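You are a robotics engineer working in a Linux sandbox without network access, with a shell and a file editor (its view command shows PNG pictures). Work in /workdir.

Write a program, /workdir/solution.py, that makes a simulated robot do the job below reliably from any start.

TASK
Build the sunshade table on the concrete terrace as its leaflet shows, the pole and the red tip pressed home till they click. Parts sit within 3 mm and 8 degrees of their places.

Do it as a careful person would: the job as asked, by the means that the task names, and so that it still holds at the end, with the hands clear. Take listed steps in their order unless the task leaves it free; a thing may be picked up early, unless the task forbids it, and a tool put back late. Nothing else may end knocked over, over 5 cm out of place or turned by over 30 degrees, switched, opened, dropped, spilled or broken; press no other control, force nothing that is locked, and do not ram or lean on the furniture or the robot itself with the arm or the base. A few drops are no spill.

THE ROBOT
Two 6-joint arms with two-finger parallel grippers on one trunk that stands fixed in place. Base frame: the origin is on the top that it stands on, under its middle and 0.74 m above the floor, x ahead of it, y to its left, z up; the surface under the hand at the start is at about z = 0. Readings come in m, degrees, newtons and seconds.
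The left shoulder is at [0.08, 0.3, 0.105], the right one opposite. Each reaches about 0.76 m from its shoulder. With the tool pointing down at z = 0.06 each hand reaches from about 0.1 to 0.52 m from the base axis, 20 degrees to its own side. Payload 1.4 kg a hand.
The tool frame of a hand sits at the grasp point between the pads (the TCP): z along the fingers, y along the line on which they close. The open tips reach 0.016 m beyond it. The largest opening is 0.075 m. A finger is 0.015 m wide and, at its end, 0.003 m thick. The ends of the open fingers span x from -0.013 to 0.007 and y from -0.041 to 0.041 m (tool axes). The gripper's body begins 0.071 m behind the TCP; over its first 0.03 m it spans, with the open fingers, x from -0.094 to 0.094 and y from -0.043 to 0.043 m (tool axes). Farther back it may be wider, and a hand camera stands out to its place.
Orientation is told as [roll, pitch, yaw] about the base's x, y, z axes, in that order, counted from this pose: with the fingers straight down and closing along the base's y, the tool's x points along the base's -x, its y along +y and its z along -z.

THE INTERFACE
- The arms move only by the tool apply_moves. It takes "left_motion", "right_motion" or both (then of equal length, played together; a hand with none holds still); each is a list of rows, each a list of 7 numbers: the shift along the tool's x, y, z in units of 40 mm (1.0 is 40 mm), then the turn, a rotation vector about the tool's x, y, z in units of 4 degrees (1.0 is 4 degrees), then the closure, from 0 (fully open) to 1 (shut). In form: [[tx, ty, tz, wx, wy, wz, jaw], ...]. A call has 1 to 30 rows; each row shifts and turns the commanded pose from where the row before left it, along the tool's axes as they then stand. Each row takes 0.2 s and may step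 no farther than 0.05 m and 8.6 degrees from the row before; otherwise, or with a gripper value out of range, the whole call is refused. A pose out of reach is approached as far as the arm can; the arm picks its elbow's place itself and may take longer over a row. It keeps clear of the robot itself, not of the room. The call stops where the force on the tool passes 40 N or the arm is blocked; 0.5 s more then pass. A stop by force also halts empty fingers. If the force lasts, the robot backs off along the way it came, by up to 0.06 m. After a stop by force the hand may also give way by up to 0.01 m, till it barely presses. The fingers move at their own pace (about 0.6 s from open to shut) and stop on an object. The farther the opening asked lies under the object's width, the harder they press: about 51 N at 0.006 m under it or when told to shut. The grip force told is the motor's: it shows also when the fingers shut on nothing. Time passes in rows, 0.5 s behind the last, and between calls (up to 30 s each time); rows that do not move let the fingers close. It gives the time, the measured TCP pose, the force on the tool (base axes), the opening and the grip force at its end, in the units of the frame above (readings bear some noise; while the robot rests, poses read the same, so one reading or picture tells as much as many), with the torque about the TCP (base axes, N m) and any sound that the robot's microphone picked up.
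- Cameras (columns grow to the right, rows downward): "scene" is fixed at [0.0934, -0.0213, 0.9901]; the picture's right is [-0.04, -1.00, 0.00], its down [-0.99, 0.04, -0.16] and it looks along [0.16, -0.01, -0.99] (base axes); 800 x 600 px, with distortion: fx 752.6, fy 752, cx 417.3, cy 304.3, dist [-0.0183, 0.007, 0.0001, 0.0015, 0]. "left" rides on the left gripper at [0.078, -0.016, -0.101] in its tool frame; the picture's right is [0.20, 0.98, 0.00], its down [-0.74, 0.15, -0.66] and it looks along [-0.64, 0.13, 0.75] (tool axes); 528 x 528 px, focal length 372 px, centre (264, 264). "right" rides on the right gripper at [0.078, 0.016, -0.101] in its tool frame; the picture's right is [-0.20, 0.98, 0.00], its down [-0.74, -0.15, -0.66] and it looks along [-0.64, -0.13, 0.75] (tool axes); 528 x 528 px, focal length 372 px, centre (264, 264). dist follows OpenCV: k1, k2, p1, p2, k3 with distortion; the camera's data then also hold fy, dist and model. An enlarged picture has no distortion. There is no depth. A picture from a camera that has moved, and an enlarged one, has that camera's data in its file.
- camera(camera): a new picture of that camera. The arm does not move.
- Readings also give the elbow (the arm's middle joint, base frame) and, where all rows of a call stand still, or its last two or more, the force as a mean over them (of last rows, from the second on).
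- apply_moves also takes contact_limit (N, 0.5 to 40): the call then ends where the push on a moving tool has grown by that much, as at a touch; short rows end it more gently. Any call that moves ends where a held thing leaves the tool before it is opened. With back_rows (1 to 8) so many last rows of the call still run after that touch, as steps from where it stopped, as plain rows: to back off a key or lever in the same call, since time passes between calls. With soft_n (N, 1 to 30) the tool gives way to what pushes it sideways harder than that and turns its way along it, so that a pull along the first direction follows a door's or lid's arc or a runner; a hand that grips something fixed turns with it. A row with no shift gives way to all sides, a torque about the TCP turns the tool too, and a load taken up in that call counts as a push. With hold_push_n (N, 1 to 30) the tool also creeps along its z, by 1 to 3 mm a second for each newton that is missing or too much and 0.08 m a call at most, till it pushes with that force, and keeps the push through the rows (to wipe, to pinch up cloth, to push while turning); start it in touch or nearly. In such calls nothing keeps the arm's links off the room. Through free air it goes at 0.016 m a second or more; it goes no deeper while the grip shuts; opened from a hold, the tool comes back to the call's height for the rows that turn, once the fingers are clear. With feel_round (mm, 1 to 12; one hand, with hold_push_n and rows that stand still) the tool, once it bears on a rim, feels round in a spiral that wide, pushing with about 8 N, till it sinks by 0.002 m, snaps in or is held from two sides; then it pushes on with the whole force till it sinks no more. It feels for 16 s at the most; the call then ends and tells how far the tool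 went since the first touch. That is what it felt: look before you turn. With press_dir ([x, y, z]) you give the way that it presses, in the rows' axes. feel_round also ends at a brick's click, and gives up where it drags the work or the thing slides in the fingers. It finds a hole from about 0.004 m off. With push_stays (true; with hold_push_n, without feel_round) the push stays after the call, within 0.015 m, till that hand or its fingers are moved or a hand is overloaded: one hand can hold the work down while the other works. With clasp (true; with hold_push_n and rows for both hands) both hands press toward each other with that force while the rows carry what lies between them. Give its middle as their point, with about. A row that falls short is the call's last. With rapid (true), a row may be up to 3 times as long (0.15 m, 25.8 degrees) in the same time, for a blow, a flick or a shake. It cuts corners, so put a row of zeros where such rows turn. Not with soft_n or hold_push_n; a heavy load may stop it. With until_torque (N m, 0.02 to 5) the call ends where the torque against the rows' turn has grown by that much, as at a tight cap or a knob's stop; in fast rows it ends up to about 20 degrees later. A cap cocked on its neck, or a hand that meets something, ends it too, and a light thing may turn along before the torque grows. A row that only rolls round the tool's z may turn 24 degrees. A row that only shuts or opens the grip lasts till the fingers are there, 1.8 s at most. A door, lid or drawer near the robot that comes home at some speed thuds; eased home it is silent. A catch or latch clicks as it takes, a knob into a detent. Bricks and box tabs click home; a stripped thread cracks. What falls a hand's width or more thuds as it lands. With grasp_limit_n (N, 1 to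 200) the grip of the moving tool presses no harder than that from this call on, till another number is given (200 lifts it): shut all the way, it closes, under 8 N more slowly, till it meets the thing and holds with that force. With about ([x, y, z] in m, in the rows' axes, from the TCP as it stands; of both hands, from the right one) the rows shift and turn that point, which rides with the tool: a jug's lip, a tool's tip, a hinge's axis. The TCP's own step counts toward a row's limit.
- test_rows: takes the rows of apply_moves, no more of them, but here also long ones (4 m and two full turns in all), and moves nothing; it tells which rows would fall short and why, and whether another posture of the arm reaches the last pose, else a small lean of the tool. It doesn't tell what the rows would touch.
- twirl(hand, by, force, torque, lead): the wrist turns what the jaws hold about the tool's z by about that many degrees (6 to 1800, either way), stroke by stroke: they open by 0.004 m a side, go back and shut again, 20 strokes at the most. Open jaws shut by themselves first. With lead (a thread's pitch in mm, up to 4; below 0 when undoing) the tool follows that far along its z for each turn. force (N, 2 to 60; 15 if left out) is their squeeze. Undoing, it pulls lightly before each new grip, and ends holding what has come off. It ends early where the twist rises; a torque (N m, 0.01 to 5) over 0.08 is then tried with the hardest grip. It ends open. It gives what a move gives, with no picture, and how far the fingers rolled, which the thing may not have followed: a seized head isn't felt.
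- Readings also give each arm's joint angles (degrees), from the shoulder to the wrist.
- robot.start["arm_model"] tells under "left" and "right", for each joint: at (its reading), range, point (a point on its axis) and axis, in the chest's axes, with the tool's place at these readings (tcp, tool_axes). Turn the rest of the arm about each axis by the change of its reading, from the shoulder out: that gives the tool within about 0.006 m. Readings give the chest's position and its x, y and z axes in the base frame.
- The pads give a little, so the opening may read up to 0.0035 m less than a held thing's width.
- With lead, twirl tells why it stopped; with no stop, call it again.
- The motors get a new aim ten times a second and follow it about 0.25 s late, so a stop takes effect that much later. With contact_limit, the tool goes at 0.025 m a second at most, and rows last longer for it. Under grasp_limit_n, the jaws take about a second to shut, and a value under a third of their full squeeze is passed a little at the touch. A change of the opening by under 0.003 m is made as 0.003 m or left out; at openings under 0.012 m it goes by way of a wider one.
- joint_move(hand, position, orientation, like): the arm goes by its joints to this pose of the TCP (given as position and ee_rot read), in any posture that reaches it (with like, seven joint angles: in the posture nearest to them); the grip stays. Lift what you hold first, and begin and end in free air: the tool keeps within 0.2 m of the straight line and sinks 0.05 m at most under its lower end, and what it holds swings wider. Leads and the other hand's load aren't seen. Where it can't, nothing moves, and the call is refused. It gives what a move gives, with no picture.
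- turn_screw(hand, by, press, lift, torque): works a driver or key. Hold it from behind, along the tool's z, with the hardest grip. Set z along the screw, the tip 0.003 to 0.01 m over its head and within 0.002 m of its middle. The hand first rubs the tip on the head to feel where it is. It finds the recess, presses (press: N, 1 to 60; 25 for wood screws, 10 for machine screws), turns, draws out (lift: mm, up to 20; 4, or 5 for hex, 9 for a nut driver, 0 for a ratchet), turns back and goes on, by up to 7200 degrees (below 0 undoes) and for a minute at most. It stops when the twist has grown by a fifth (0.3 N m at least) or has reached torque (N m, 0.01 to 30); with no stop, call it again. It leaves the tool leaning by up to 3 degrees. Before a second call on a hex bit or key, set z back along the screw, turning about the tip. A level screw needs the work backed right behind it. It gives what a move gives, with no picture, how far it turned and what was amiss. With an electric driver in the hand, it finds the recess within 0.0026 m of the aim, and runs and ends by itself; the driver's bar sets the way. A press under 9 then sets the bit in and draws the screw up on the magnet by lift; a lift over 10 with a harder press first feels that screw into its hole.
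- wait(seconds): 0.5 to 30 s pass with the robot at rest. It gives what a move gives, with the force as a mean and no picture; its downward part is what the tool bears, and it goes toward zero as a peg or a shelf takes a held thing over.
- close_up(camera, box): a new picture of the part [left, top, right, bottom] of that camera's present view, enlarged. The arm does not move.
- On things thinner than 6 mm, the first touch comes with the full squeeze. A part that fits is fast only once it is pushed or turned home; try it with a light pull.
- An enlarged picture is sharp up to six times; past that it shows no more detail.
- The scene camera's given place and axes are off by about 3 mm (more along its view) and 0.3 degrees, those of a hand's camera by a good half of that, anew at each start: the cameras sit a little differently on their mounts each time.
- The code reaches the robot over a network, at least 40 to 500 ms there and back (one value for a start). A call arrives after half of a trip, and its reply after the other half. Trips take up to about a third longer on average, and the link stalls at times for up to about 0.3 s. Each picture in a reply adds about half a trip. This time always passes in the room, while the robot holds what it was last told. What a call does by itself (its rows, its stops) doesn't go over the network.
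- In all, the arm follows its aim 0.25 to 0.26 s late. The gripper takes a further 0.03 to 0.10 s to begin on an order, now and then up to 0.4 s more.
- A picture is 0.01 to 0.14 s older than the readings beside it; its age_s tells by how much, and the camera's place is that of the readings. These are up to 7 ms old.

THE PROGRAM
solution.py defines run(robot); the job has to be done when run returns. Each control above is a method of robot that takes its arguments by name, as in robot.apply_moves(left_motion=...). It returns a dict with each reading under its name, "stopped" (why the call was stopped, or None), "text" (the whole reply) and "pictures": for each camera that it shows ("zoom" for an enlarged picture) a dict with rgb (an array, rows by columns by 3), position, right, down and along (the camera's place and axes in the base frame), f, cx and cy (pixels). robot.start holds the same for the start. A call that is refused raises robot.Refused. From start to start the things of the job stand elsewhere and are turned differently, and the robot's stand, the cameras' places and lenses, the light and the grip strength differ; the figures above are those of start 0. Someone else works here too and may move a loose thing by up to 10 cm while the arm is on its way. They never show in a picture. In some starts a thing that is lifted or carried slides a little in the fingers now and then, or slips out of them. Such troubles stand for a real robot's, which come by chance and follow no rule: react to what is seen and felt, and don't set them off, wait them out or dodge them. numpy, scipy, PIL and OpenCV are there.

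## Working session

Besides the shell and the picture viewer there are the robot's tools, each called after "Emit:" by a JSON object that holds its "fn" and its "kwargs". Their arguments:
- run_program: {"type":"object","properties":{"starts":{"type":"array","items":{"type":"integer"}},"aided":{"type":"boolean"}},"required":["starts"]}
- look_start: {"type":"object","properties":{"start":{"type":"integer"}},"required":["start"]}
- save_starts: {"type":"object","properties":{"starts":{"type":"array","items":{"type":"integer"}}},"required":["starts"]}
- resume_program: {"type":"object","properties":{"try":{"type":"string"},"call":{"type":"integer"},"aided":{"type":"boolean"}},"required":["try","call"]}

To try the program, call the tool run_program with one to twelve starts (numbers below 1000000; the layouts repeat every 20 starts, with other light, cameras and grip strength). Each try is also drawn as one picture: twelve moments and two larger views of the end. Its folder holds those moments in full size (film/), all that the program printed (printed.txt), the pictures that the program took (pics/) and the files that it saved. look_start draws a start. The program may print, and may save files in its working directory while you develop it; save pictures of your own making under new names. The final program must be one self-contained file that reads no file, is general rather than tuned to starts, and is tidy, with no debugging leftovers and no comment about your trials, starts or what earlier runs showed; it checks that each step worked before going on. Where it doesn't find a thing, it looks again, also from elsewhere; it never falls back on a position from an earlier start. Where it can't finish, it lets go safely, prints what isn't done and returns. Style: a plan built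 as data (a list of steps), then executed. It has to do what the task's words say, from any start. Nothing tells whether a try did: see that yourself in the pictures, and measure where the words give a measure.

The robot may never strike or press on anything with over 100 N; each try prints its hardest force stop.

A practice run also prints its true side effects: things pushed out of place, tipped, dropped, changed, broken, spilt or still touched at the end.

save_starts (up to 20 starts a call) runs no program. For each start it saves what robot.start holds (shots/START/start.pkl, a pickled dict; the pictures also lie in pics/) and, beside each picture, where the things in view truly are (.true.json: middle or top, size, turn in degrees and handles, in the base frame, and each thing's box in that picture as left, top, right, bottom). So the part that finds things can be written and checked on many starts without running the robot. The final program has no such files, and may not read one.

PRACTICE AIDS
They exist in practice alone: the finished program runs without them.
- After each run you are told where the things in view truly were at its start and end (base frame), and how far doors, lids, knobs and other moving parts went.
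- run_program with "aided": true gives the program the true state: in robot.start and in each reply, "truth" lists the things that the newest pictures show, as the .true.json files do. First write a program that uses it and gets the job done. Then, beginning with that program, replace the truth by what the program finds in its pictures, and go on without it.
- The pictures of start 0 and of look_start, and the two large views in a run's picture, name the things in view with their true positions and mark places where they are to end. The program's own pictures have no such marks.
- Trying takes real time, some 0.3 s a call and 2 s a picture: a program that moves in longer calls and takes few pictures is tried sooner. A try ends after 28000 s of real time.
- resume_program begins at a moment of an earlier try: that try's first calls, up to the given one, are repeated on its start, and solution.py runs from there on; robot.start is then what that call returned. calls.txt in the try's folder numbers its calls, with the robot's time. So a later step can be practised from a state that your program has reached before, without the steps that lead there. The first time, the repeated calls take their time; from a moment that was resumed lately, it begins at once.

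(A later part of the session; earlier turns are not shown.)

```bash
cd /workdir; cat src/30_vision.py src/40_chain.py src/42_arm.py
```

```text
# ---------------------------------------------------------------- pictures

class View:
    """A picture with its camera's pose in the base frame; white is the camera's colour cast."""

    def __init__(self, picture, frame, white=np.ones(3)):
        self.rgb, self.pose, self.white = np.asarray(picture['rgb']), frame, white
        self.focal, self.centre = picture['f'], np.array([picture['cx'], picture['cy']]) - 0.5
        if picture.get('dist') is not None:
            lens, ideal = (np.array([[self.focal, 0, self.centre[0]], [0, fy, self.centre[1]], [0, 0, 1]])
                           for fy in (picture.get('fy', self.focal), self.focal))
            self.rgb = cv2.undistort(self.rgb, lens, np.array(picture['dist']), None, ideal)
        self.size = np.array(self.rgb.shape[1::-1])
        tone = cv2.GaussianBlur(np.log(self.rgb.astype('f4') + 40), (0, 0), 0.7)
        self.tone = 2 * tone - tone.mean(2, keepdims=True)
        self.maps = {}

    @property
    def eye(self):
        return self.pose[:3, 3]

    def pixels(self, points):
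        local = (points - self.eye) @ self.pose[:3, :3]
        return local[..., :2] / np.maximum(local[..., 2:], MM) * self.focal + self.centre

    def grain(self, points):
        """The pixels, one at least, to the smallest detail that the shapes get right at these points."""
        return max(1.0, 0.3 * MM * self.focal / np.median(norm(points - self.eye)))

    def on_level(self, pixel, z):
        """Where the ray through a pixel meets the level at height z."""
        ray = self.pose[:3, :3] @ np.r_[pixel - self.centre, self.focal]
        return self.eye + ray * (z - self.eye[2]) / min(ray[2], -1e-6)

    def shows(self, points, blockers):
        pixels = self.pixels(points)
        seen = ((pixels > 3) & (pixels < self.size - 4)).all(1)
        for blocker in blockers:
            seen[seen] = ~blocker.hides(self.eye, points[seen])
        return seen

    def outline(self, thing, blockers):
        """The thing's edges in sight: points, their normals in the picture, and their kinds."""
        edges = thing.shape.edges(carry(inverse(thing.pose), self.eye[None])[0])
        points = carry(thing.pose, edges[:, :3])
        along = self.pixels(points + 0.1 * MM * edges[:, 3:6] @ thing.pose[:3, :3].T) - self.pixels(points)
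        long_enough = norm(along) > 0.03 * MM * self.focal / norm(points - self.eye)
        seen = self.shows(points, blockers) & long_enough
        return points[seen], unit(along[seen])[:, ::-1] * [1, -1], edges[seen, 6]

    def coloured(self, thing, blockers):
        """The thing's surface points in sight, by colour."""
        bands = [(name, carry(thing.pose, points)) for name, points in thing.shape.colours]
        return [(name, points[self.shows(points, blockers)]) for name, points in bands]

    def likeness(self, colour):
        """For each pixel, from 0 to 1, how well it goes with a colour of the kit."""
        if colour not in self.maps:
            rgb = cv2.GaussianBlur(self.rgb, (0, 0), 0.8) / (255 * self.white)
            hue, depth, light = cv2.split(cv2.cvtColor(rgb.astype('f4'), cv2.COLOR_RGB2HSV))
            middle, spread, least, most = COLOURS[colour]
            self.maps[colour] = np.clip(np.minimum.reduce([
                (spread - abs(wrap(hue - middle, 360))) / 6, (depth - least) / (0.3 * least + 0.02),
                (most - depth) / 0.08, (light - 0.2) / 0.08]) + 0.5, 0, 1)
        return self.maps[colour]

    def edginess(self, shrink):
        """For eight directions, how near each pixel of a shrunk picture lies to such an edge."""
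        if shrink not in self.maps:
            small = cv2.resize(self.tone, None, fx=1 / shrink, fy=1 / shrink, interpolation=cv2.INTER_AREA)
            gx, gy = cv2.Sobel(small, -1, 1, 0) / 8, cv2.Sobel(small, -1, 0, 1) / 8
            xx, xy, yy = (gx * gx).sum(2), (gx * gy).sum(2), (gy * gy).sum(2)
            layers = []
            for angle in np.arange(8) * np.pi / 8:
                c, s = float(np.cos(angle)), float(np.sin(angle))
                across = np.clip(c * c * xx + 2 * c * s * xy + s * s * yy, 0, xx + yy)
                lead = np.maximum(np.sqrt(across) - 1.5 * np.sqrt(xx + yy - across), 0)
                layers.append(cv2.GaussianBlur(np.tanh(lead / 0.03), (0, 0), 1.0))
            self.maps[shrink] = np.array(layers) - 0.5 * np.mean(layers, 0)
        return self.maps[shrink]

    def match(self, points, normals, thin, reach):
        """Looks across each expected edge: where the picture's edge is, and how clear it is."""
        pixels, offsets = self.pixels(points), np.arange(-reach - 2, reach + 2.01, 0.5)
        line = pixels[:, None] + offsets[:, None] * normals[:, None]
        aside = (normals[:, ::-1] * [-1, 1])[:, None]
        tone = sum(cv2.remap(self.tone, (line + k * aside).astype('f4'), None, cv2.INTER_LINEAR,
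                             borderMode=cv2.BORDER_REPLICATE) for k in (-1.5, 0, 1.5)) / 3
        grey = tone.mean(2)
        before, after = grey[:, :-8] - grey[:, 4:-4], grey[:, 8:] - grey[:, 4:-4]
        groove = np.where(np.minimum(before, after) > 0, 3.5 * (before + after), 0)
        strength = np.where(thin[:, None] > 0, groove, norm(tone[:, 6:-2] - tone[:, 2:-6]))
        a, b, c, offsets = strength[:, :-2], strength[:, 1:-1], strength[:, 2:], offsets[5:-5]
        merit = np.where((b >= a) & (b > c) & (b > 0.04), np.tanh(b / 0.2), 0)
        best = np.arange(len(points)), (merit * np.exp(-1.4 * (offsets / reach) ** 2)).argmax(1)
        between = np.clip((a - c)[best] / np.minimum((a - 2 * b + c)[best], -1e-6), -1, 1) / 4
        return pixels + (offsets[best[1]] + between)[:, None] * normals, merit[best]


def look_up(layers, pixels, *layer):
    """Values of a map at pixels; 0 outside it."""
    x, y = np.moveaxis(np.rint(pixels).astype(int), -1, 0)
    height, width = layers.shape[-2:]
    inside = (x >= 0) & (x < width) & (y >= 0) & (y < height)
    return layers[(*layer, y.clip(0, height - 1), x.clip(0, width - 1))] * inside


def lattice(step, spans, axes=np.eye(3)):
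    """Shifts in steps, up to the spans either way along three axes (columns)."""
    ticks = [np.arange(-(span // step), span // step + 1) * step for span in spans]
    return np.transpose(combine(*ticks)) @ axes.T, step


def search(views, things, poses, shifts, blockers):
    """Tries things that share a frame at each pose with each shift; gives (score, pose), best first."""
    moves, step = shifts
    found = []
    for frame in poses:
        trial = [Thing(t.name, t.shape, frame) for t in things]
        sums, counts = np.zeros((2, len(moves))), np.full((2, 1), 12.0)
        for view in views:
            shrink = int(np.clip(step * view.focal / norm(trial[0].middle - view.eye) / 1.6, 1, 6))
            for thing in trial:
                points, normals, thin = view.outline(thing, trial + blockers)
                keep = np.flatnonzero(thin == 0)
                keep = keep[::1 + len(keep) // 120]
                layer = np.rint(heading(normals[keep]) / (np.pi / 8)).astype(int) % 8
                pixels = (view.pixels(points[keep] + moves[:, None]) + 0.5) / shrink - 0.5
                sums[0] += look_up(view.edginess(shrink), pixels, layer).sum(1)
                counts[0] += len(keep)
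                for colour, points in view.coloured(thing, trial + blockers):
                    points = points[::1 + len(points) // 40]
                    sums[1] += 0.5 * look_up(view.likeness(colour), view.pixels(points + moves[:, None])).sum(1)
                    counts[1] += len(points)
        score = (sums / counts).sum(0) - 0.04 * (norm(moves) / (norm(moves).max() + MM)) ** 2
        found.append((score.max(), pose(place=moves[score.argmax()]) @ frame))
    return sorted(found, key=lambda entry: -entry[0])


Play = namedtuple('Play', 'items frame sigma')


def play(items, frame, shift_mm, turn_deg):
    """Lets views or things move together by about so much, along and round a frame's axes."""
    return Play(items, frame.copy(), np.r_[np.ones(3) * shift_mm * MM, np.ones(3) * turn_deg * DEG] + 1e-7)


def fit(views, things, plays, blockers, reaches=(6, 4, 3, 2)):
    """Moves what has play till the things' edges lie on the pictures'; gives the moves' covariance."""
    starts = [[item.pose for item in p.items] for p in plays]
    stiffness = np.concatenate([p.sigma for p in plays]) ** -2
    x = np.zeros(len(stiffness))
    for reach in reaches:
        pairs = []
        for view in views:
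            for thing in things:
                points, normals, thin = view.outline(thing, blockers)
                if len(points):
                    grain = view.grain(points)
                    pairs.append((view, thing, carry(inverse(thing.pose), points), normals / grain,
                                  *view.match(points, normals, thin, round(reach * grain))))
        for _ in range(4):
            normal, pull = np.diag(stiffness), stiffness * x
            for view, thing, local, normals, seen, merit in pairs:
                points = carry(thing.pose, local)
                pixels, depth = view.pixels(points), (points - view.eye) @ view.pose[:3, 2]
                error = ((pixels - seen) * normals).sum(1)
                slope = np.c_[view.focal * normals, ((view.centre - pixels) * normals).sum(1)]
                slope = slope / depth[:, None] @ view.pose[:3, :3].T
                rows = np.zeros((len(points), len(x)))
                for i, p in enumerate(plays):
                    sign = (thing in p.items) - (view in p.items)
                    if sign:
                        way = sign * slope @ p.frame[:3, :3]
                        rows[:, 6 * i:6 * i + 6] = np.c_[way, np.cross(carry(inverse(p.frame), points), way)]
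                weight = merit / (1 + (error / (0.35 * reach)) ** 2) ** 2
                normal += rows.T @ (rows * weight[:, None])
                pull += rows.T @ (weight * error)
            x -= np.linalg.solve(normal, pull)
            moved = {}
            for p, first, move in zip(plays, starts, x.reshape(-1, 6)):
                for item, frame in zip(p.items, first):
                    moved[item] = item.pose = p.frame @ twist(move) @ inverse(p.frame) @ moved.get(item, frame)
    return np.linalg.inv(normal)


def support(views, thing, blockers, slack=0.5 * MM):
    """The shares of a thing's edges and colours that the pictures bear out, and its edges in sight."""
    edges, colours = [np.zeros(0)], [np.zeros(0)]
    for view in views:
        points, normals, thin = view.outline(thing, blockers)
        if len(points):
            allowed = np.maximum(0.8, slack * view.focal / norm(points - view.eye))
            seen, merit = view.match(points, normals, thin, int(np.median(allowed)) + 2)
            edges.append(np.minimum(2 * merit, 1) * (norm(seen - view.pixels(points)) < allowed))
        colours += [look_up(view.likeness(name), view.pixels(spots)) for name, spots in view.coloured(thing, blockers)]
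    edges, colours = np.concatenate(edges), np.concatenate(colours)
    return edges.sum() / max(len(edges), 1), colours.sum() / max(len(colours), 1), len(edges)


# ---------------------------------------------------------------- arms

class Chain:
    """An arm's kinematics.  Joints: azimuth, three pitches, side swing and roll."""

    def __init__(self, start, hand):
        model, used = start['arm_model'][hand], [0, 1, 3, 4, 5, 6]
        chest = pose(np.transpose(start['chest axes']), start['chest position'])
        point = carry(chest, np.array(model['point'])[used])
        axis = np.array(model['axis'])[used] @ chest[:3, :3].T
        tool = chest @ pose(turn(turn_of(np.transpose(model['tool_axes']))), model['tcp'])
        wrist = point[4] + axis[4] * np.dot(point[5] - point[4], axis[4])
        self.foot = np.r_[point[0, :2], point[1, 2]]
        self.ledge = norm(point[1] - self.foot)
        self.links = norm(np.diff([point[1], point[2], point[3], wrist], axis=0))
        self.reach = (tool[:3, 3] - wrist) @ tool[:3, :3] * [1, 0, 1]
        self.home = self.joints(tool)
        sense = np.sign((self.jacobian(self.home)[3:].T * axis).sum(1))
        travel = (np.array(model['range']) - np.array(model['at'])[:, None])[used] * DEG
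        self.low, self.high = np.sort(self.home[:, None] + sense[:, None] * travel).T
        self.low[[2, 5]], self.high[5] = (12 * DEG, -112 * DEG), 112 * DEG

    def frames(self, q):
        """Frames at the shoulder, elbow, forearm's end, wrist and TCP, each with z along its link."""
        plane = about(2, q[..., 0])
        place, out = self.foot + plane[..., 0] * self.ledge, []
        for i, length in enumerate(self.links):
            axes = plane @ about(1, q[..., 1:i + 2].sum(-1))
            out.append(pose(axes, place))
            place = place + axes[..., 2] * length
        axes = axes @ about(0, q[..., 4])
        out.append(pose(axes, place))
        axes = axes @ about(2, q[..., 5])
        return out + [pose(axes, place + axes @ self.reach)]

    def tool(self, q):
        return self.frames(q)[-1]

    def joints(self, tool):
        """The joint angles for tool poses; the elbow is straight where they lie too far."""
        wrist = tool[..., :3, 3] - tool[..., :3, :3] @ self.reach - self.foot
        azimuth = heading(wrist)
        axes = about(2, -azimuth) @ tool[..., :3, :3]
        side = -np.arcsin(np.clip(axes[..., 1, 2], -1, 1))
        pitch = np.arctan2(axes[..., 0, 2], axes[..., 2, 2]) % (2 * np.pi)
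        roll = np.arctan2(axes[..., 1, 0], axes[..., 1, 1])
        a, b, c = self.links
        out = norm(wrist[..., :2]) - self.ledge - c * np.sin(pitch)
        up = wrist[..., 2] - c * np.cos(pitch)
        elbow = np.arccos(np.clip((out ** 2 + up ** 2 - a * a - b * b) / (2 * a * b), -1, 1))
        lean = np.arctan2(out, up) - np.arctan2(b * np.sin(elbow), a + b * np.cos(elbow))
        return np.stack([azimuth, lean, elbow, pitch - lean - elbow, side, roll], -1)

    def jacobian(self, q):
        shoulder, elbow, forearm, wrist, tool = self.frames(q)
        axes = np.array([EZ] + [shoulder[:3, 1]] * 3 + [wrist[:3, 0], wrist[:3, 2]])
        points = np.array([self.foot] + [f[:3, 3] for f in (shoulder, elbow, forearm, wrist, wrist)])
        return np.vstack([np.cross(axes, tool[:3, 3] - points).T, axes.T])

    def slack(self, q):
        """How far the joint that is nearest to an end of its range lies from it."""
        return np.minimum(q - self.low, self.high - q).min(-1)

    def usable(self, q):
        """Whether postures keep off the joints' ends and off the arm's own axis, where it swings about."""
        wrist = self.frames(q)[3][..., :2, 3] - self.foot[:2]
        return (self.slack(q) > 7 * DEG) & (norm(wrist) > 0.1) & (q[..., 1] > -45 * DEG) & (abs(q[..., 4]) < 70 * DEG)


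def ball_row(a, b, radius, spacing):
    """Balls from a to b, all in mm."""
    n = int(np.ceil(norm(np.subtract(b, a)) / spacing)) + 1
    return np.c_[np.linspace(a, b, n), np.full(n, radius)] * MM


JAW = 75 * MM
FINGER = np.vstack([ball_row((back + r, r, z), (front - r, r, z), r, 1.5 * r + 3) for z, back, front, r in (
    (14, -8, 7, 2), (9, -12, 7, 2.6), (2, -18, 7, 3.4), (-6, -25, 7.5, 4.2), (-16, -34, 8, 5.2),
    (-28, -47, 9, 7), (-41, -68, 9, 9.5), (-57, -96, 10, 13))])
PALM = np.vstack([ball_row((-81, y, -71), (-3, y, -71), 14, 20) for y in (-29, 0, 29)] + [
    ball_row((-45, 0, -105), (-45, 0, -180), 32, 25), ball_row((-72, 0, -100), (-72, 0, -100), 24, 1),
    ball_row((-10, 0, -125), (66, 0, -116), 10, 13)])
LINKS = (ball_row((0, 0, 70), (0, 0, 264), 40, 45),
         np.vstack([ball_row((-5, 0, -5), (-45, 0, 5), 52, 50), ball_row((-58, 0, 25), (0, 0, 252), 38, 40)]),
         np.vstack([ball_row((0, 0, 30), (0, 0, 30), 38, 1), ball_row((-35, 0, 74), (-62, 0, 74), 36, 30)]))
# The fingers, and their ends most of all, may come closer to the work than the rest of an arm.
NIMBLE = np.r_[np.ones(sum(map(len, LINKS)) + len(PALM) + 1), np.tile(np.where(FINGER[:, 2] > 0, 6, 2.5), 2)]
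STIFFNESS = np.array([80, 80, 80, 10, 10, 10])
BACKLASH = 0.14 * DEG
# Expected size of an arm's errors: base pose, joint zeros, camera mount, backlash.
DOUBT = np.r_[np.array([15, 8, 8]) * MM, np.full(3, 1 * DEG), np.array([0.6, 0.5, 0.5, 4, 3, 3]) * DEG,
              np.full(3, 2 * MM), np.full(3, 0.2 * DEG), 0.4]


class Arm:
    """One arm: turns readings into true poses, and true poses into rows."""

    def __init__(self, robot, hand):
        self.robot, self.hand, self.chain = robot, hand, Chain(robot.start, hand)
        self.aim = self.reading = tool_reading(robot.start, hand)
        self.bracket = inverse(self.reading) @ camera_reading(robot.start['pictures'][hand])
        self.q = self.chain.joints(self.reading)
        self.column = ball_row((0, 0, -60), (0, 0, 5), 58, 70) + np.r_[self.chain.foot, 0]
        self.lag, self.closure, self.width = 0.0, 0.0, JAW
        self.held, self.in_hand, self.clicked = None, None, False
        self.white, self.sightings, self.drift = np.ones(3), [], np.eye(4)
        self.believe(np.zeros(len(DOUBT)))

    def believe(self, errors):
        self.errors, self.base = errors, twist(errors[:6])
        self.offsets, self.mount = errors[6:12], self.bracket @ twist(errors[12:18])

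    def calibrate(self, camera, pivot, covariance):
        """Adds a camera pose measured round a pivot, and fits the arm's errors to all such."""
        noise = np.diag(np.r_[np.full(3, 0.4 * MM), np.full(3, 0.08 * DEG)] ** 2)
        weight = np.linalg.cholesky(np.linalg.inv(covariance + noise)).T
        self.sightings.append((self.q, self.lag, camera, pivot, weight))
        q, lag, camera, pivot, weight = map(np.array, zip(*self.sightings))

        def misfit(x):
            self.believe(x * DOUBT)
            off = inverse(pivot) @ self.tool_at(q, lag) @ self.mount @ inverse(camera) @ pivot
            return np.r_[(weight @ np.c_[off[:, :3, 3], turn_of(off[:, :3, :3])][..., None]).ravel(), x]

        self.drift = np.eye(4)
        self.believe(DOUBT * least_squares(misfit, self.errors / DOUBT, loss='soft_l1', f_scale=2, max_nfev=12).x)

    def frames(self, q, lag=0.0):
        q = q + self.offsets + np.multiply.outer(lag * (1 + self.errors[18]), np.eye(6)[0])
        return [self.drift @ self.base @ frame for frame in self.chain.frames(q)]

    def tool_at(self, q, lag=0.0):
        return self.frames(q, lag)[-1]

    @property
    def tool(self):
        return self.tool_at(self.q, self.lag)

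    def solve(self, tool):
        return self.chain.joints(inverse(self.drift @ self.base) @ tool) - self.offsets

    def balls(self, q, width, load=np.zeros((0, 3))):
        """Centres and radii of balls round the arm, and round a load's points in the tool's frame."""
        frames, finger = self.frames(q), FINGER + [0, width / 2, 0, 0]
        camera = np.r_[self.mount[:3, 3] - 13 * MM * self.mount[:3, 2], 20 * MM]
        hand = np.vstack([PALM, camera, finger, finger * [1, -1, 1, 1], np.c_[load, np.zeros(len(load))]])
        groups = [*zip(frames, LINKS), (frames[-1], hand)]
        return (np.concatenate([carry(frame, balls[:, :3]) for frame, balls in groups], -2),
                np.concatenate([balls[:, 3] for _, balls in groups]))

    def load(self):
        return carry(self.in_hand, self.held.shape.skin) if self.held else np.zeros((0, 3))

    def body(self, q=None):
        centres, radii = self.balls(self.q if q is None else q, self.width)
        return Balls(np.vstack([np.c_[centres, radii], self.column]))

    def note(self, reading):
        q = self.chain.joints(reading)
        self.lag = np.clip(self.lag + self.q[0] - q[0], -BACKLASH, BACKLASH)
        self.reading, self.q = reading, q
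        if self.held:
            self.held.pose = self.tool @ self.in_hand

    def hold(self, thing):
        self.held, self.in_hand = thing, inverse(self.tool) @ thing.pose

    def look(self, point=None, span=None):
        """A picture from the hand's camera once it is still, enlarged round a point if one is given."""
        for _ in range(3):
            before, whole = self.reading, View(self.robot.start['pictures'][self.hand], self.tool @ self.mount)
            picture = photograph(self.robot, self.hand, whole, point, span)
            self.note(camera_reading(picture) @ inverse(self.bracket))
            if norm((self.reading - before)[:3, 3]) < 0.8 * MM and abs(self.reading - before).max() < 0.5 * DEG:
                break
        return View(picture, self.tool @ self.mount, self.white)

    def trust(self, view):
        """Takes a fitted view of its own camera as the truth about where the hand is just now."""
        self.drift = view.pose @ inverse(self.tool @ self.mount) @ self.drift

    def send(self, aims, **options):
        """Plays rows that lead the commanded pose through the aims, which are in the readings' terms."""
        for first in range(0, len(aims), 30):
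            path = np.array([self.aim, *aims[first:first + 30]])
            steps = inverse(path[:-1]) @ path[1:]
            rows = np.c_[steps[:, :3, 3] / 0.04, turn_of(steps[:, :3, :3]) / (4 * DEG), np.full(len(steps), self.closure)]
            try:
                reply = self.robot.apply_moves(**{self.hand + '_motion': rows.tolist()}, **options)
            except self.robot.Refused as refusal:
                raise Trouble('the %s arm refused a move: %s' % (self.hand, refusal))
            self.aim, self.width = path[-1], reply[self.hand + '_grip_width']
            self.clicked |= 'click' in reply['text'].lower()
            self.note(tool_reading(reply, self.hand))
            heard(reply)  #D
            if reply['stopped'] or 'out of reach' in reply['text']:
                self.aim = self.reading
                raise Trouble('the %s arm was stopped: %s' % (self.hand, reply['stopped'] or 'out of reach'))

    def straight(self, aim, pace=20 * MM):
        """Aims that take the commanded pose straight to the last of them."""
        move, swing = aim[:3, 3] - self.aim[:3, 3], turn_of(self.aim[:3, :3].T @ aim[:3, :3])
        n = 1 + int(max(norm(move) / pace, norm(swing) / (5 * DEG)))
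        share = np.arange(1, n + 1)[:, None] / n
        return pose(self.aim[:3, :3] @ turn(share * swing), self.aim[:3, 3] + share * move)

    def nudge(self, move, swing=np.zeros(3), point=np.zeros(3), pace=10 * MM):
        """Shifts the commanded pose and turns it about a point of the tool's frame."""
        pivot = pose(place=carry(self.aim, point[None])[0])
        self.send(self.straight(pivot @ twist(np.r_[move, swing]) @ inverse(pivot) @ self.aim, pace))

    def miss(self, goal, point):
        """What a point of the tool's frame lacks of where a goal pose has it, and the turn that the tool lacks."""
        return carry(goal - self.tool, point[None])[0], turn_of(goal[:3, :3] @ self.tool[:3, :3].T)

    def settle(self, goal, point=np.zeros(3), across=1.5 * MM, askew=1 * DEG):
        """Goes to a pose through free air, and works off what the soft joints leave of the move."""
        for count in range(7):
            move, swing = self.miss(goal, point)
            if norm(move[:2]) < across and abs(move[2]) < 3 * MM and norm(swing) < askew:
                break
            gain = 0.75 if count else 1
            self.nudge(gain * move, gain * swing * (norm(swing) > 0.7 * askew), point)

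    def glide(self, goal, point=np.zeros(3), across=1 * MM, step=6 * MM):
        """Goes up or down to a pose in steps, each only while a point of the tool keeps to the plumb line.

        Gives the height that is left: more than a millimetre or so if something is in the way.
        """
        way = np.sign(self.miss(goal, point)[0][2])
        least, unanswered, waited = np.inf, 0.0, 0
        for _ in range(150):
            move, swing = self.miss(goal, point)
            left = way * move[2]
            trace('glide', move / MM, swing / DEG)  #D
            if left < least - 0.7 * MM:
                least, unanswered = left, 0.0
            if left < 1 * MM:
                break
            if unanswered > 9 * MM:
                self.nudge(-0.8 * way * unanswered * EZ)
                break
            waited = 0 if norm(move[:2]) < across * (1 + 0.15 * waited) else waited + 1
            advance = 0 if waited else np.clip(left, 1.5 * MM, step)
            unanswered += advance
            self.nudge(np.r_[0.75 * move[:2], way * advance], 0.3 * swing * (norm(swing) > 0.7 * DEG), point)
        return left

    def press(self, most):
        """Presses straight down, harder and harder till something clicks; tells whether it did."""
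        eased, self.clicked = self.aim, False
        yields = self.chain.jacobian(self.q)[2] / STIFFNESS
        try:
            for force in np.arange(4, most + 1, 4):
                self.send(self.straight(self.chain.tool(self.chain.joints(eased) - force * yields), 4 * MM))
                trace('press', force, self.tool[:3, 3] / MM, DEV['calls'][-1][2][self.hand + '_wrist_force'])  #D
                if self.clicked:
                    break
        except Trouble as trouble:
            print(trouble)
        self.send(self.straight(pose(eased[:3, :3], self.reading[:3, 3])))
        return self.clicked

    def follow(self, route):
        """Goes through free air by a list of joint angles."""
        qs = np.vstack([np.linspace(a, b, 2 + int(abs(b - a).max() / (0.3 * DEG)))[1:]
                        for a, b in zip(route, route[1:])])
        tools = self.chain.tool(qs)
        steps = inverse(tools[:-1]) @ tools[1:]
        effort = np.maximum(norm(steps[:, :3, 3]) / (28 * MM), norm(turn_of(steps[:, :3, :3])) / (5.5 * DEG))
        effort = np.r_[0, np.cumsum(effort)]
        inner = np.linspace(0, effort[-1], 3 + int(effort[-1]))[1:-1]
        marks = np.r_[inner[0] / 2, inner, (inner[-1] + effort[-1]) / 2]
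        self.drift = np.eye(4)
        aims = tools[np.searchsorted(effort, marks)]
        self.send([*self.straight(aims[0]), *aims[1:], tools[-1]])

    def open(self, width):
        self.held, self.closure = None, np.clip(1 - width / JAW, 0, 1)
        self.send([self.aim])

    def shut(self, force):
        self.closure = 1.0
        self.send([self.aim], grasp_limit_n=force)


def photograph(robot, camera, whole, point, span):
    """A camera's picture; with a point, the part of its whole view that spans so much round it."""
    if point is not None:
        half = max(whole.size[0] / 12, 0.5 * span * whole.focal / norm(point - whole.eye))
        half = np.minimum(half * whole.size / whole.size[1], whole.size / 2)
        middle = np.clip(whole.pixels(point), half, whole.size - half)
        box = [int(v) for v in np.r_[middle - half, middle + half]]
        return robot.close_up(camera=camera, box=box)['pictures']['zoom']
    return robot.camera(camera=camera)['pictures'][camera]
```

```bash
cd /workdir; cat src/50_room.py src/60_setup.py src/65_find.py
```

```text
# ---------------------------------------------------------------- planning

LEVER = np.array([0.4, 0.4, 0.35, 0.28, 0.2, 0.1])
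SIGHT = unit(np.array([0, -0.38, 1]))


class Room:
    """What the arms have to keep clear of, and ways through it."""

    def __init__(self, arms):
        self.arms, self.fixed, self.parts, self.bounds = arms, [], [], []
        self.random = np.random.default_rng(0)

    def things(self):
        return self.fixed + [part for part in self.parts if part.pose is not None]

    def blockers(self):
        return self.things() + [arm.body() for arm in self.arms]

    def other(self, arm):
        return self.arms[1 - self.arms.index(arm)]

    def gap(self, arm, q, width=None, load=None, skip=(), close=(), partner=None):
        """The arm's clearance at each of the joint angles q: from things, itself and the other arm.

        close are things that the fingers may all but touch.
        partner is a list of joint angles that the other arm may have; left out, it stays as it is.
        """
        centres, radii = arm.balls(q, arm.width if width is None else width, arm.load() if load is None else load)
        low, high = centres.min((0, 1)), centres.max((0, 1))
        reach = ((low + high)[None, None] / 2, norm(high - low) / 2 + 80 * MM)
        nimble = np.r_[NIMBLE, np.ones(len(radii) - len(NIMBLE))]
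        gaps = [thing.gap(centres, radii, nimble if thing in close else 1) for thing in self.things() + self.bounds
                if thing is not arm.held and thing not in skip and thing.gap(*reach)[0] < 10 * MM]
        coarse = np.flatnonzero((radii > 12 * MM) | (np.arange(len(radii)) % 6 == 0))
        centres, radii = centres[:, coarse], radii[coarse]
        other = self.other(arm)
        for angles in [other.q] if partner is None else partner:
            body = other.body(angles)
            keep = (body.radii > 12 * MM) | (np.arange(len(body.radii)) % 6 == 0)
            gaps.append(apart(centres, radii, body.centres[keep], body.radii[keep]) - 15 * MM)
        upper, hand = len(LINKS[0]), sum(map(len, LINKS))
        for near in (centres[:, :upper], radii[:upper]), (arm.column[:, :3], arm.column[:, 3] + 15 * MM):
            gaps.append(3 * (apart(centres[:, hand:], radii[hand:], *near) - 15 * MM))
        return np.min(gaps, 0)

    def route(self, arm, goal, margin):
        """A list of joint angles that leads the arm to the goal, by two trees that grow together."""
        ends = np.array([arm.q, goal])
        spare = self.gap(arm, ends) - 3 * MM

        def free(a, b):
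            q = np.linspace(a, b, 2 + int(norm((b - a) * LEVER) / (10 * MM)))
            need = np.minimum(margin, (spare + 0.15 * norm((q[:, None] - ends) * LEVER)).min(1))
            return q, np.logical_and.accumulate(self.gap(arm, q) >= need)

        def grow(tree, target):
            near = min(tree, key=lambda way: norm((way[-1] - target) * LEVER))
            q, clear = free(near[-1], target)
            if clear.sum() > 2 or clear.all():
                tree.append(near + [target if clear.all() else q[clear][-2]])
            return clear.all()

        trees = [[ends[0]]], [[ends[1]]]
        low, high = arm.chain.low + 4 * DEG, arm.chain.high - 4 * DEG
        joined = grow(trees[0], goal)
        for count in range(500):
            if joined:
                break
            spread = min(0.05 + 0.004 * count, 0.3) / LEVER
            target = ends[0] + self.random.random() * (goal - ends[0]) + self.random.normal(0, spread)
            grow(trees[count % 2], np.clip(target, low, high))
            joined = grow(trees[1 - count % 2], trees[count % 2][-1][-1])
        if not joined:
            raise Trouble('no free way for the %s arm' % arm.hand)
        way = trees[0][-1] + trees[1][-1][-2::-1]
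        for _ in range(25 if len(way) > 2 else 0):
            i, j = np.sort(self.random.choice(len(way) - 1, 2, replace=False))
            a, b = (way[k] + self.random.random() * (way[k + 1] - way[k]) for k in (i, j))
            if free(a, b)[1].all():
                way = way[:i + 1] + [a, b] + way[j + 1:]
        return way

    def travel(self, arm, goal, margin=18 * MM):
        if abs(goal - arm.q).max() > 1.5 * DEG:
            arm.follow(self.route(arm, goal, margin))

    def outlooks(self, arm, point, distances, margin, partner=None, count=1500):
        """Free joint angles from which the hand's camera sees a point past the fingers, and its poses."""
        uniform = lambda low, high: self.random.uniform(low, high, count)
        axes = (about(2, heading(point - arm.chain.foot) + uniform(-45, 45) * DEG) @ about(1, uniform(105, 200) * DEG)
                @ about(0, uniform(-45, 45) * DEG) @ about(2, uniform(-80, 80) * DEG) @ arm.mount[:3, :3])
        cameras = pose(axes, point - uniform(*distances)[:, None] * (axes @ SIGHT))
        q = arm.solve(cameras @ inverse(arm.mount))
        keep = np.flatnonzero(arm.chain.usable(q) & (cameras[:, 2, 3] > point[2] + 10 * MM))[:300]
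        if len(keep):
            keep = keep[self.gap(arm, q[keep], partner=partner) > margin]
        return q[keep], cameras[keep]


def apart(centres, radii, others, other_radii):
    """The least clearance of each set of balls from other balls."""
    squares = ((centres ** 2).sum(-1)[..., None] + (others ** 2).sum(-1)[..., None, :]
               - 2 * centres @ np.swapaxes(others, -1, -2))
    return (np.sqrt(np.maximum(squares, 0)) - radii[:, None] - other_radii).min((-2, -1))


# ---------------------------------------------------------------- getting ready

class Bench:
    """The robot at its work place: finds the site, and calibrates cameras and arms on the terrace."""

    def __init__(self, robot):
        self.robot = robot
        self.arms = [Arm(robot, hand) for hand in HANDS]
        self.room = Room(self.arms)
        self.terrace, self.board = Thing('terrace', TERRACE), Thing('board', BOARD)
        self.leaflet = Thing('leaflet', LEAFLET_ROOM)
        picture = robot.start['pictures']['scene']
        self.scene = View(picture, camera_reading(picture))
        self.rests = {}
        self.room.parts = [Part(step.name, step.kind) for step in PLAN]

    def look(self, point=None, span=None):
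        """A picture from the scene camera, enlarged round a point if one is given."""
        view = View(photograph(self.robot, 'scene', self.scene, point, span), self.scene.pose, self.scene.white)
        if point is None:
            self.scene = view
        return view

    def find_site(self):
        """Finds board, terrace and leaflet in the last scene picture; tells whether it shows them."""
        view, pair = self.scene, [self.terrace, self.board]
        bodies = [arm.body() for arm in self.arms]
        rough = search([view], pair, shift(0.3) @ spin(np.arange(-75, 76, 3) * DEG),
                       lattice(6 * MM, (0.18, 0.24, 0)), [])[0][1]
        self.terrace.pose = self.board.pose = search([view], pair, rough @ spin(np.arange(-2, 3) * DEG),
                                                     lattice(1.5 * MM, (8 * MM, 8 * MM, 0)), bodies)[0][1]
        fit([view], pair, [play(pair, self.board.pose, (10, 10, 0), (0, 0, 3)), play([view], view.pose, 4, 0.3)],
            pair + bodies)
        site = self.board.pose
        leaning = site @ shift(0.175) @ spin(np.arange(-8, 9) * DEG) @ pose(about(1, -LEAFLET_SLOPE))
        self.leaflet.pose = search([view], [Thing('leaflet', LEAFLET)], leaning,
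                                   lattice(3 * MM, (0.04, 0.16, 0), site[:3, :3]), bodies)[0][1]
        self.room.fixed = [self.terrace, self.board, self.leaflet, Thing('table', TABLE, np.eye(4)),
                           Thing('stand', STAND, site), Thing('poolside', POOLSIDE, site),
                           Thing('other leaflet', OTHER_LEAFLET, site)]
        self.room.fixed += [Thing('peg', PEG, site @ shift(*np.array(at) * MM)) for at in PEGS]
        self.room.fixed += [Thing('foot plate', FOOT_PLATE, pose(place=arm.chain.foot * [1, 0.9, 0]))
                            for arm in self.arms]
        self.room.bounds = [Thing('boom', BOOM, np.eye(4)), Thing('wall', WALL, site)]
        return support([view], self.board, pair + bodies)[0] > 0.5

    def choose_rests(self):
        """Three postures for each arm: each hides little of the table, least of all what those before hide."""
        spots = np.transpose(combine(np.arange(0.12, 0.6, 0.03), np.arange(-0.42, 0.43, 0.03), 0.02))
        spots = np.vstack([spots, *(carry(self.held_by_board(k), k.shape.skin[::25]) for k in (POLE, TABLE_TOP))])
        spots = spots[self.scene.shows(spots, [])]
        for arm in self.arms:
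            side = np.sign(arm.chain.foot[1])
            q = np.transpose(combine(side * np.arange(0, 141, 10), (-42, -20, 5, 30), (55, 80, 105, 125), (30, 80), 0, 0)) * DEG
            q = q[arm.chain.usable(q) & (self.room.gap(arm, q, partner=[]) > 35 * MM)]
            wrists = arm.frames(q)[3][:, :3, 3]
            bother = 1.5 * abs(side * q[:, 0] - 40 * DEG) + 4 * norm(wrists - arm.chain.foot - 0.2 * EZ)
            hidden = np.array([arm.body(angles).hides(self.scene.eye, spots) for angles in q])
            weight, self.rests[arm] = np.exp(-norm(spots - self.terrace.middle) / 0.3), []
            for _ in range(3):
                best = np.argmin(hidden @ weight + bother)
                self.rests[arm].append(q[best])
                weight = weight * np.where(hidden[best], 8, 0.8)

    def rest(self, *arms, choice=0, margin=18 * MM):
        for arm in arms or self.arms:
            self.room.travel(arm, self.rests[arm][choice], margin)

    def whiten(self, view):
        """The colour cast of a view's camera, from the board."""
        spots = np.transpose(combine(np.arange(-100, 121, 20) * MM, np.arange(-290, 291, 20) * MM, 6 * MM))
        spots = carry(self.board.pose, spots)
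        x, y = view.pixels(spots[view.shows(spots, self.room.blockers())]).astype(int).T
        return view.rgb[y, x] / BOARD_COLOUR

    def calibrate(self, arm):
        """Looks at the terrace from many sides and fits the arm's errors to what it sees."""
        pair, tried, casts = [self.terrace, self.board], [], []
        for count in range(16):
            known = len(arm.sightings)
            margin = (22 if known > 1 else 45) * MM
            q, cameras = self.room.outlooks(arm, self.terrace.middle, (0.2, 0.4) if known > 1 else (0.27, 0.33), margin)
            steep = unit(cameras[:, :3, 3] - self.terrace.middle)[:, 2]
            q, steep = q[steep > 0.5], steep[steep > 0.5]
            if not len(q):
                continue
            if known:
                merit = norm((q[:, None] - np.array(tried)) * [1.5, 1, 1, 1, 1, 0.7]).min(1)
            else:
                merit = steep - norm(q[:, 4:]) + self.room.random.normal(0, 0.1 * count, len(q))
            tried.append(q[merit.argmax()])
            self.room.travel(arm, tried[-1], margin)
            view, blockers = arm.look(), self.room.blockers()
            span = (40, 20, 15)[known] * MM if known < 3 else 10 * MM
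            swings = self.terrace.pose @ spin(np.arange(-6, 7, 2) * DEG * (1 if known < 2 else 0.3))
            found = search([view], pair, swings, lattice(span / 14, (span, span, span / 5), view.pose[:3, :3]), blockers)
            view.pose = self.terrace.pose @ inverse(found[0][1]) @ view.pose
            fit([view], [self.terrace], [play([view], self.terrace.pose, 10, 3)], blockers, (6, 4, 3))
            covariance = fit([view], pair, [play([view], self.terrace.pose, 10, 3)], blockers, (5, 3, 2, 2))
            edges, _, seen = support([view], self.terrace, blockers)
            off = inverse(self.terrace.pose) @ arm.tool @ arm.mount @ inverse(view.pose) @ self.terrace.pose  #D
            log('cal', arm.hand, arm.q / DEG, 'edges %.2f %d' % (edges, seen), 'pred', off[:3, 3] / MM, turn_of(off[:3, :3]) / DEG)  #D
            if edges > 0.65 and seen > 150:
                arm.calibrate(view.pose, self.terrace.pose, covariance)
                casts.append(self.whiten(view))
            else:  #D
                snap('cal', [view], pair, blockers)  #D
            if len(arm.sightings) == 9:
                break
        if len(arm.sightings) < 5:
            raise Trouble('the %s camera does not make out the terrace' % arm.hand)
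        arm.white = np.median(np.vstack(casts), 0)
        log('errors', arm.errors[:3] / MM, arm.errors[3:12] / DEG, arm.errors[12:15] / MM, arm.errors[15:18] / DEG, arm.errors[18], arm.white)  #D

    def prepare(self):
        for arm in self.arms:
            arm.send(arm.straight(shift(z=65 * MM) @ arm.aim @ pose(about(1, -15 * DEG))))
        for _ in range(2):
            self.look()
            if self.find_site():
                break
        unknown = [Thing('clutter', CLUTTER, np.eye(4)), Thing('pole', POLE.shape, self.held_by_board(POLE))]
        self.room.bounds += unknown
        self.choose_rests()
        self.rest(margin=40 * MM)
        self.look()
        if not self.find_site():
            raise Trouble('the terrace is not to be seen')
        self.scene.white = np.median(self.whiten(self.scene), 0)
        snap('site', [self.scene], [self.terrace, self.board, Thing('l', LEAFLET, self.leaflet.pose)], self.room.blockers())  #D
        unknown[1].pose = self.held_by_board(POLE)
        self.room.bounds += unknown
        for arm in self.arms:
            self.calibrate(arm)
            self.rest(arm)
        del self.room.bounds[-2:]

    def held_by_board(self, kind):
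        return self.board.pose @ shift(*np.array(kind.holder) * MM)

    def built(self):
        return [part for part in self.room.parts if part.seat is not None]

    def ground(self, point):
        """The height of the surface under a point."""
        for slab in self.terrace, self.board:
            x, y, _ = carry(inverse(slab.pose), point[None])[0]
            if slab.shape.low[0] < x < slab.shape.high[0] and slab.shape.low[1] < y < slab.shape.high[1]:
                return slab.shape.high[2]
        return 0.0

    def follow_terrace(self):
        """Finds the terrace anew, with all that is built on it, in the last scene picture."""
        terrace, blockers = self.terrace, [b for b in self.room.blockers() if b is not self.terrace]
        before = terrace.pose
        for step, swing in (1 * MM, 1 * DEG), (4 * MM, 4 * DEG):
            terrace.pose = search([self.scene], [terrace], before @ spin(np.arange(-8, 9) * swing),
                                  lattice(step, (30 * step, 30 * step, 0)), blockers)[0][1]
            fit([self.scene], [terrace], [play([terrace], terrace.pose, (3, 3, 0), (0, 0, 2))], blockers)
            edges, _, seen = support([self.scene], terrace, blockers)
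            log('terrace', (inverse(before) @ terrace.pose)[:3, 3] / MM, '%.1f deg %.2f %d' % (heading((inverse(before) @ terrace.pose)[:, 0]) / DEG, edges, seen))  #D
            if edges > 0.45 and seen > 60:
                break
        else:
            terrace.pose = before
        for part in self.built():
            part.pose = terrace.pose @ part.seat


# ---------------------------------------------------------------- finding the parts

class Finder:
    """Keeps the parts' poses up to date."""

    def __init__(self, bench):
        self.bench, self.room = bench, bench.room

    def others(self, part):
        return [thing for thing in self.room.blockers() if thing is not part]

    def loose(self):
        """The parts that lie about, the largest first."""
        parts = [part for part in self.room.parts if part.seat is None and all(a.held is not part for a in self.room.arms)]
        return sorted(parts, key=lambda part: -part.shape.radius)

    def borne_out(self, views, part, least=0.5):
        edges, colours, seen = support(views, part, self.room.blockers())
        log('  support', part.name, '%.2f %.2f %d' % (edges, colours, seen))  #D
        return seen > 15 and edges > least and colours > 0.35 and edges + colours > 2 * least + 0.05

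    def blots(self, view, part):
        """The pixels round which a view has most of a part's colour, leaving out what is known."""
        likeness = view.likeness(part.shape.colours[-1][0]).copy()
        known = [t for t in self.room.things() if t is not part and t.name not in SURFACES]
        for thing in known:
            corners = view.pixels(carry(thing.pose, thing.shape.skin)).clip(-9999, 9999).astype('i4')
            cv2.fillConvexPoly(likeness, cv2.convexHull(corners), 0)
        size = part.shape.radius * view.focal / view.eye[2]
        heat, blots = cv2.GaussianBlur(likeness, (0, 0), 0.6 * size), []
        for _ in range(40):
            _, peak, _, pixel = cv2.minMaxLoc(heat)
            if peak < 0.15 or len(blots) == 4:
                break
            cv2.circle(heat, pixel, int(2 * size), 0, -1)
            point = view.on_level(np.array(pixel), 15 * MM)[None]
            if CLUTTER.distance(point)[0] < 0.15 and view.shows(point, [arm.body() for arm in self.room.arms])[0]:
                blots.append(np.array(pixel))
        return blots

    def guesses(self, view, part):
        """The likeliest poses of a part that lies about in a whole view."""
        frames, blockers, found = part.resting(), self.others(part), []
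        if part.kind.holder:
            wide = lattice(3 * MM, (0.24, 0.42, 0))
            for level in 0, BOARD.high[2]:
                found += search([view], [part], shift(0.33, 0, level) @ frames, wide, blockers)[:2]
        else:
            centres = carry(frames, part.shape.colours[-1][1]).mean(1)
            reach = 6 * MM + 0.3 * part.shape.radius
            for pixel in self.blots(view, part):
                level = self.bench.ground(view.on_level(pixel, 15 * MM))
                places = np.array([view.on_level(pixel, level + z) for z in centres[:, 2]]) - centres
                near = lattice(reach / 6, (reach, reach, 0))
                found += search([view], [part], pose(place=places) @ frames, near, blockers)[:1]
        return [frame for _, frame in sorted(found, key=lambda entry: -entry[0])[:3]]

    def refine(self, view, part, frames, reach):
        """Fits a part that lies about to a close view, starting from the best of some poses."""
        blockers = self.others(part)
        part.pose = search([view], [part], frames, lattice(1 * MM, (reach, reach, 0)), blockers)[0][1]
        if part.kind.period > 10:
            part.pose = search([view], [part], part.rockings(), lattice(0.6 * MM, (3 * MM,) * 3), blockers)[0][1]
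        fit([view], [part], part.leeway((3, 3, 1), 2), self.room.blockers())

    def examine(self, camera, part, guess, on_holder=False):
        """Takes an enlarged picture round a guess and fits the part to it; tells whether it is there."""
        part.pose = guess
        middle = part.middle
        view = camera.look(middle, part.size + 40 * MM)
        if on_holder:
            self.refine(view, part, [guess], 2 * MM)
        else:
            self.refine(view, part, shift(*middle[:2], self.bench.ground(middle)) @ part.resting(), 10 * MM)
        snap('find ' + part.name, [view], [part], self.room.blockers(), (part.middle, 0.5 * part.size + 0.015))  #D
        if not self.borne_out([view], part, 0.7 if part.kind.holder else 0.5):
            part.pose = None
        return part.pose is not None

    def seek(self, camera, view, part):
        """Looks for a part on its holder, if it has one, and then all over a whole view."""
        if part.kind.holder:
            home = self.bench.held_by_board(part.kind)
            if view.shows(carry(home, part.shape.skin), self.others(part)).mean() < 0.4:
                return
            if self.examine(camera, part, home, on_holder=True):
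                return
        for guess in self.guesses(view, part):
            if self.examine(camera, part, guess):
                return

    def sweep(self, camera):
        """Looks with one camera for the parts that are missing, and drops those that have gone."""
        view = camera.look()
        if camera is self.bench:
            self.bench.follow_terrace()
            for part in self.loose():
                if part.pose is not None:
                    edges, colours, seen = support([view], part, self.room.blockers())
                    if seen > 30 and (colours < 0.3 or edges + colours < 0.8):
                        log('gone', part.name, '%.2f %.2f %d' % (edges, colours, seen))  #D
                        part.pose = None
        for part in self.loose():
            if part.pose is None:
                self.seek(camera, view, part)
                compare(self.bench, part)  #D

    def survey(self, wanted):
        """Brings all poses up to date; while the wanted part is missing, looks again from elsewhere."""
        bench = self.bench
        for choice in range(3):
            bench.rest(choice=choice)
            self.sweep(bench)
            if all(part.pose is not None for part in self.room.parts):
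                return
        for y, x in zip(*combine((0.3, -0.3, 0.1, -0.1, 0.48, -0.48), (0.22, 0.45))):
            if wanted.pose is None:
                arm, spot = bench.arms[int(y < 0)], np.array([x, y, 0])
                bench.rest(self.room.other(arm))
                q, cameras = self.room.outlooks(arm, spot, (0.28, 0.36), 30 * MM)
                if len(q):
                    self.room.travel(arm, q[unit(cameras[:, :3, 3] - spot)[:, 2].argmax()])
                    self.sweep(arm)
        bench.rest()
        if wanted.pose is None:
            raise Trouble('the %s is nowhere to be seen' % wanted.name)
```

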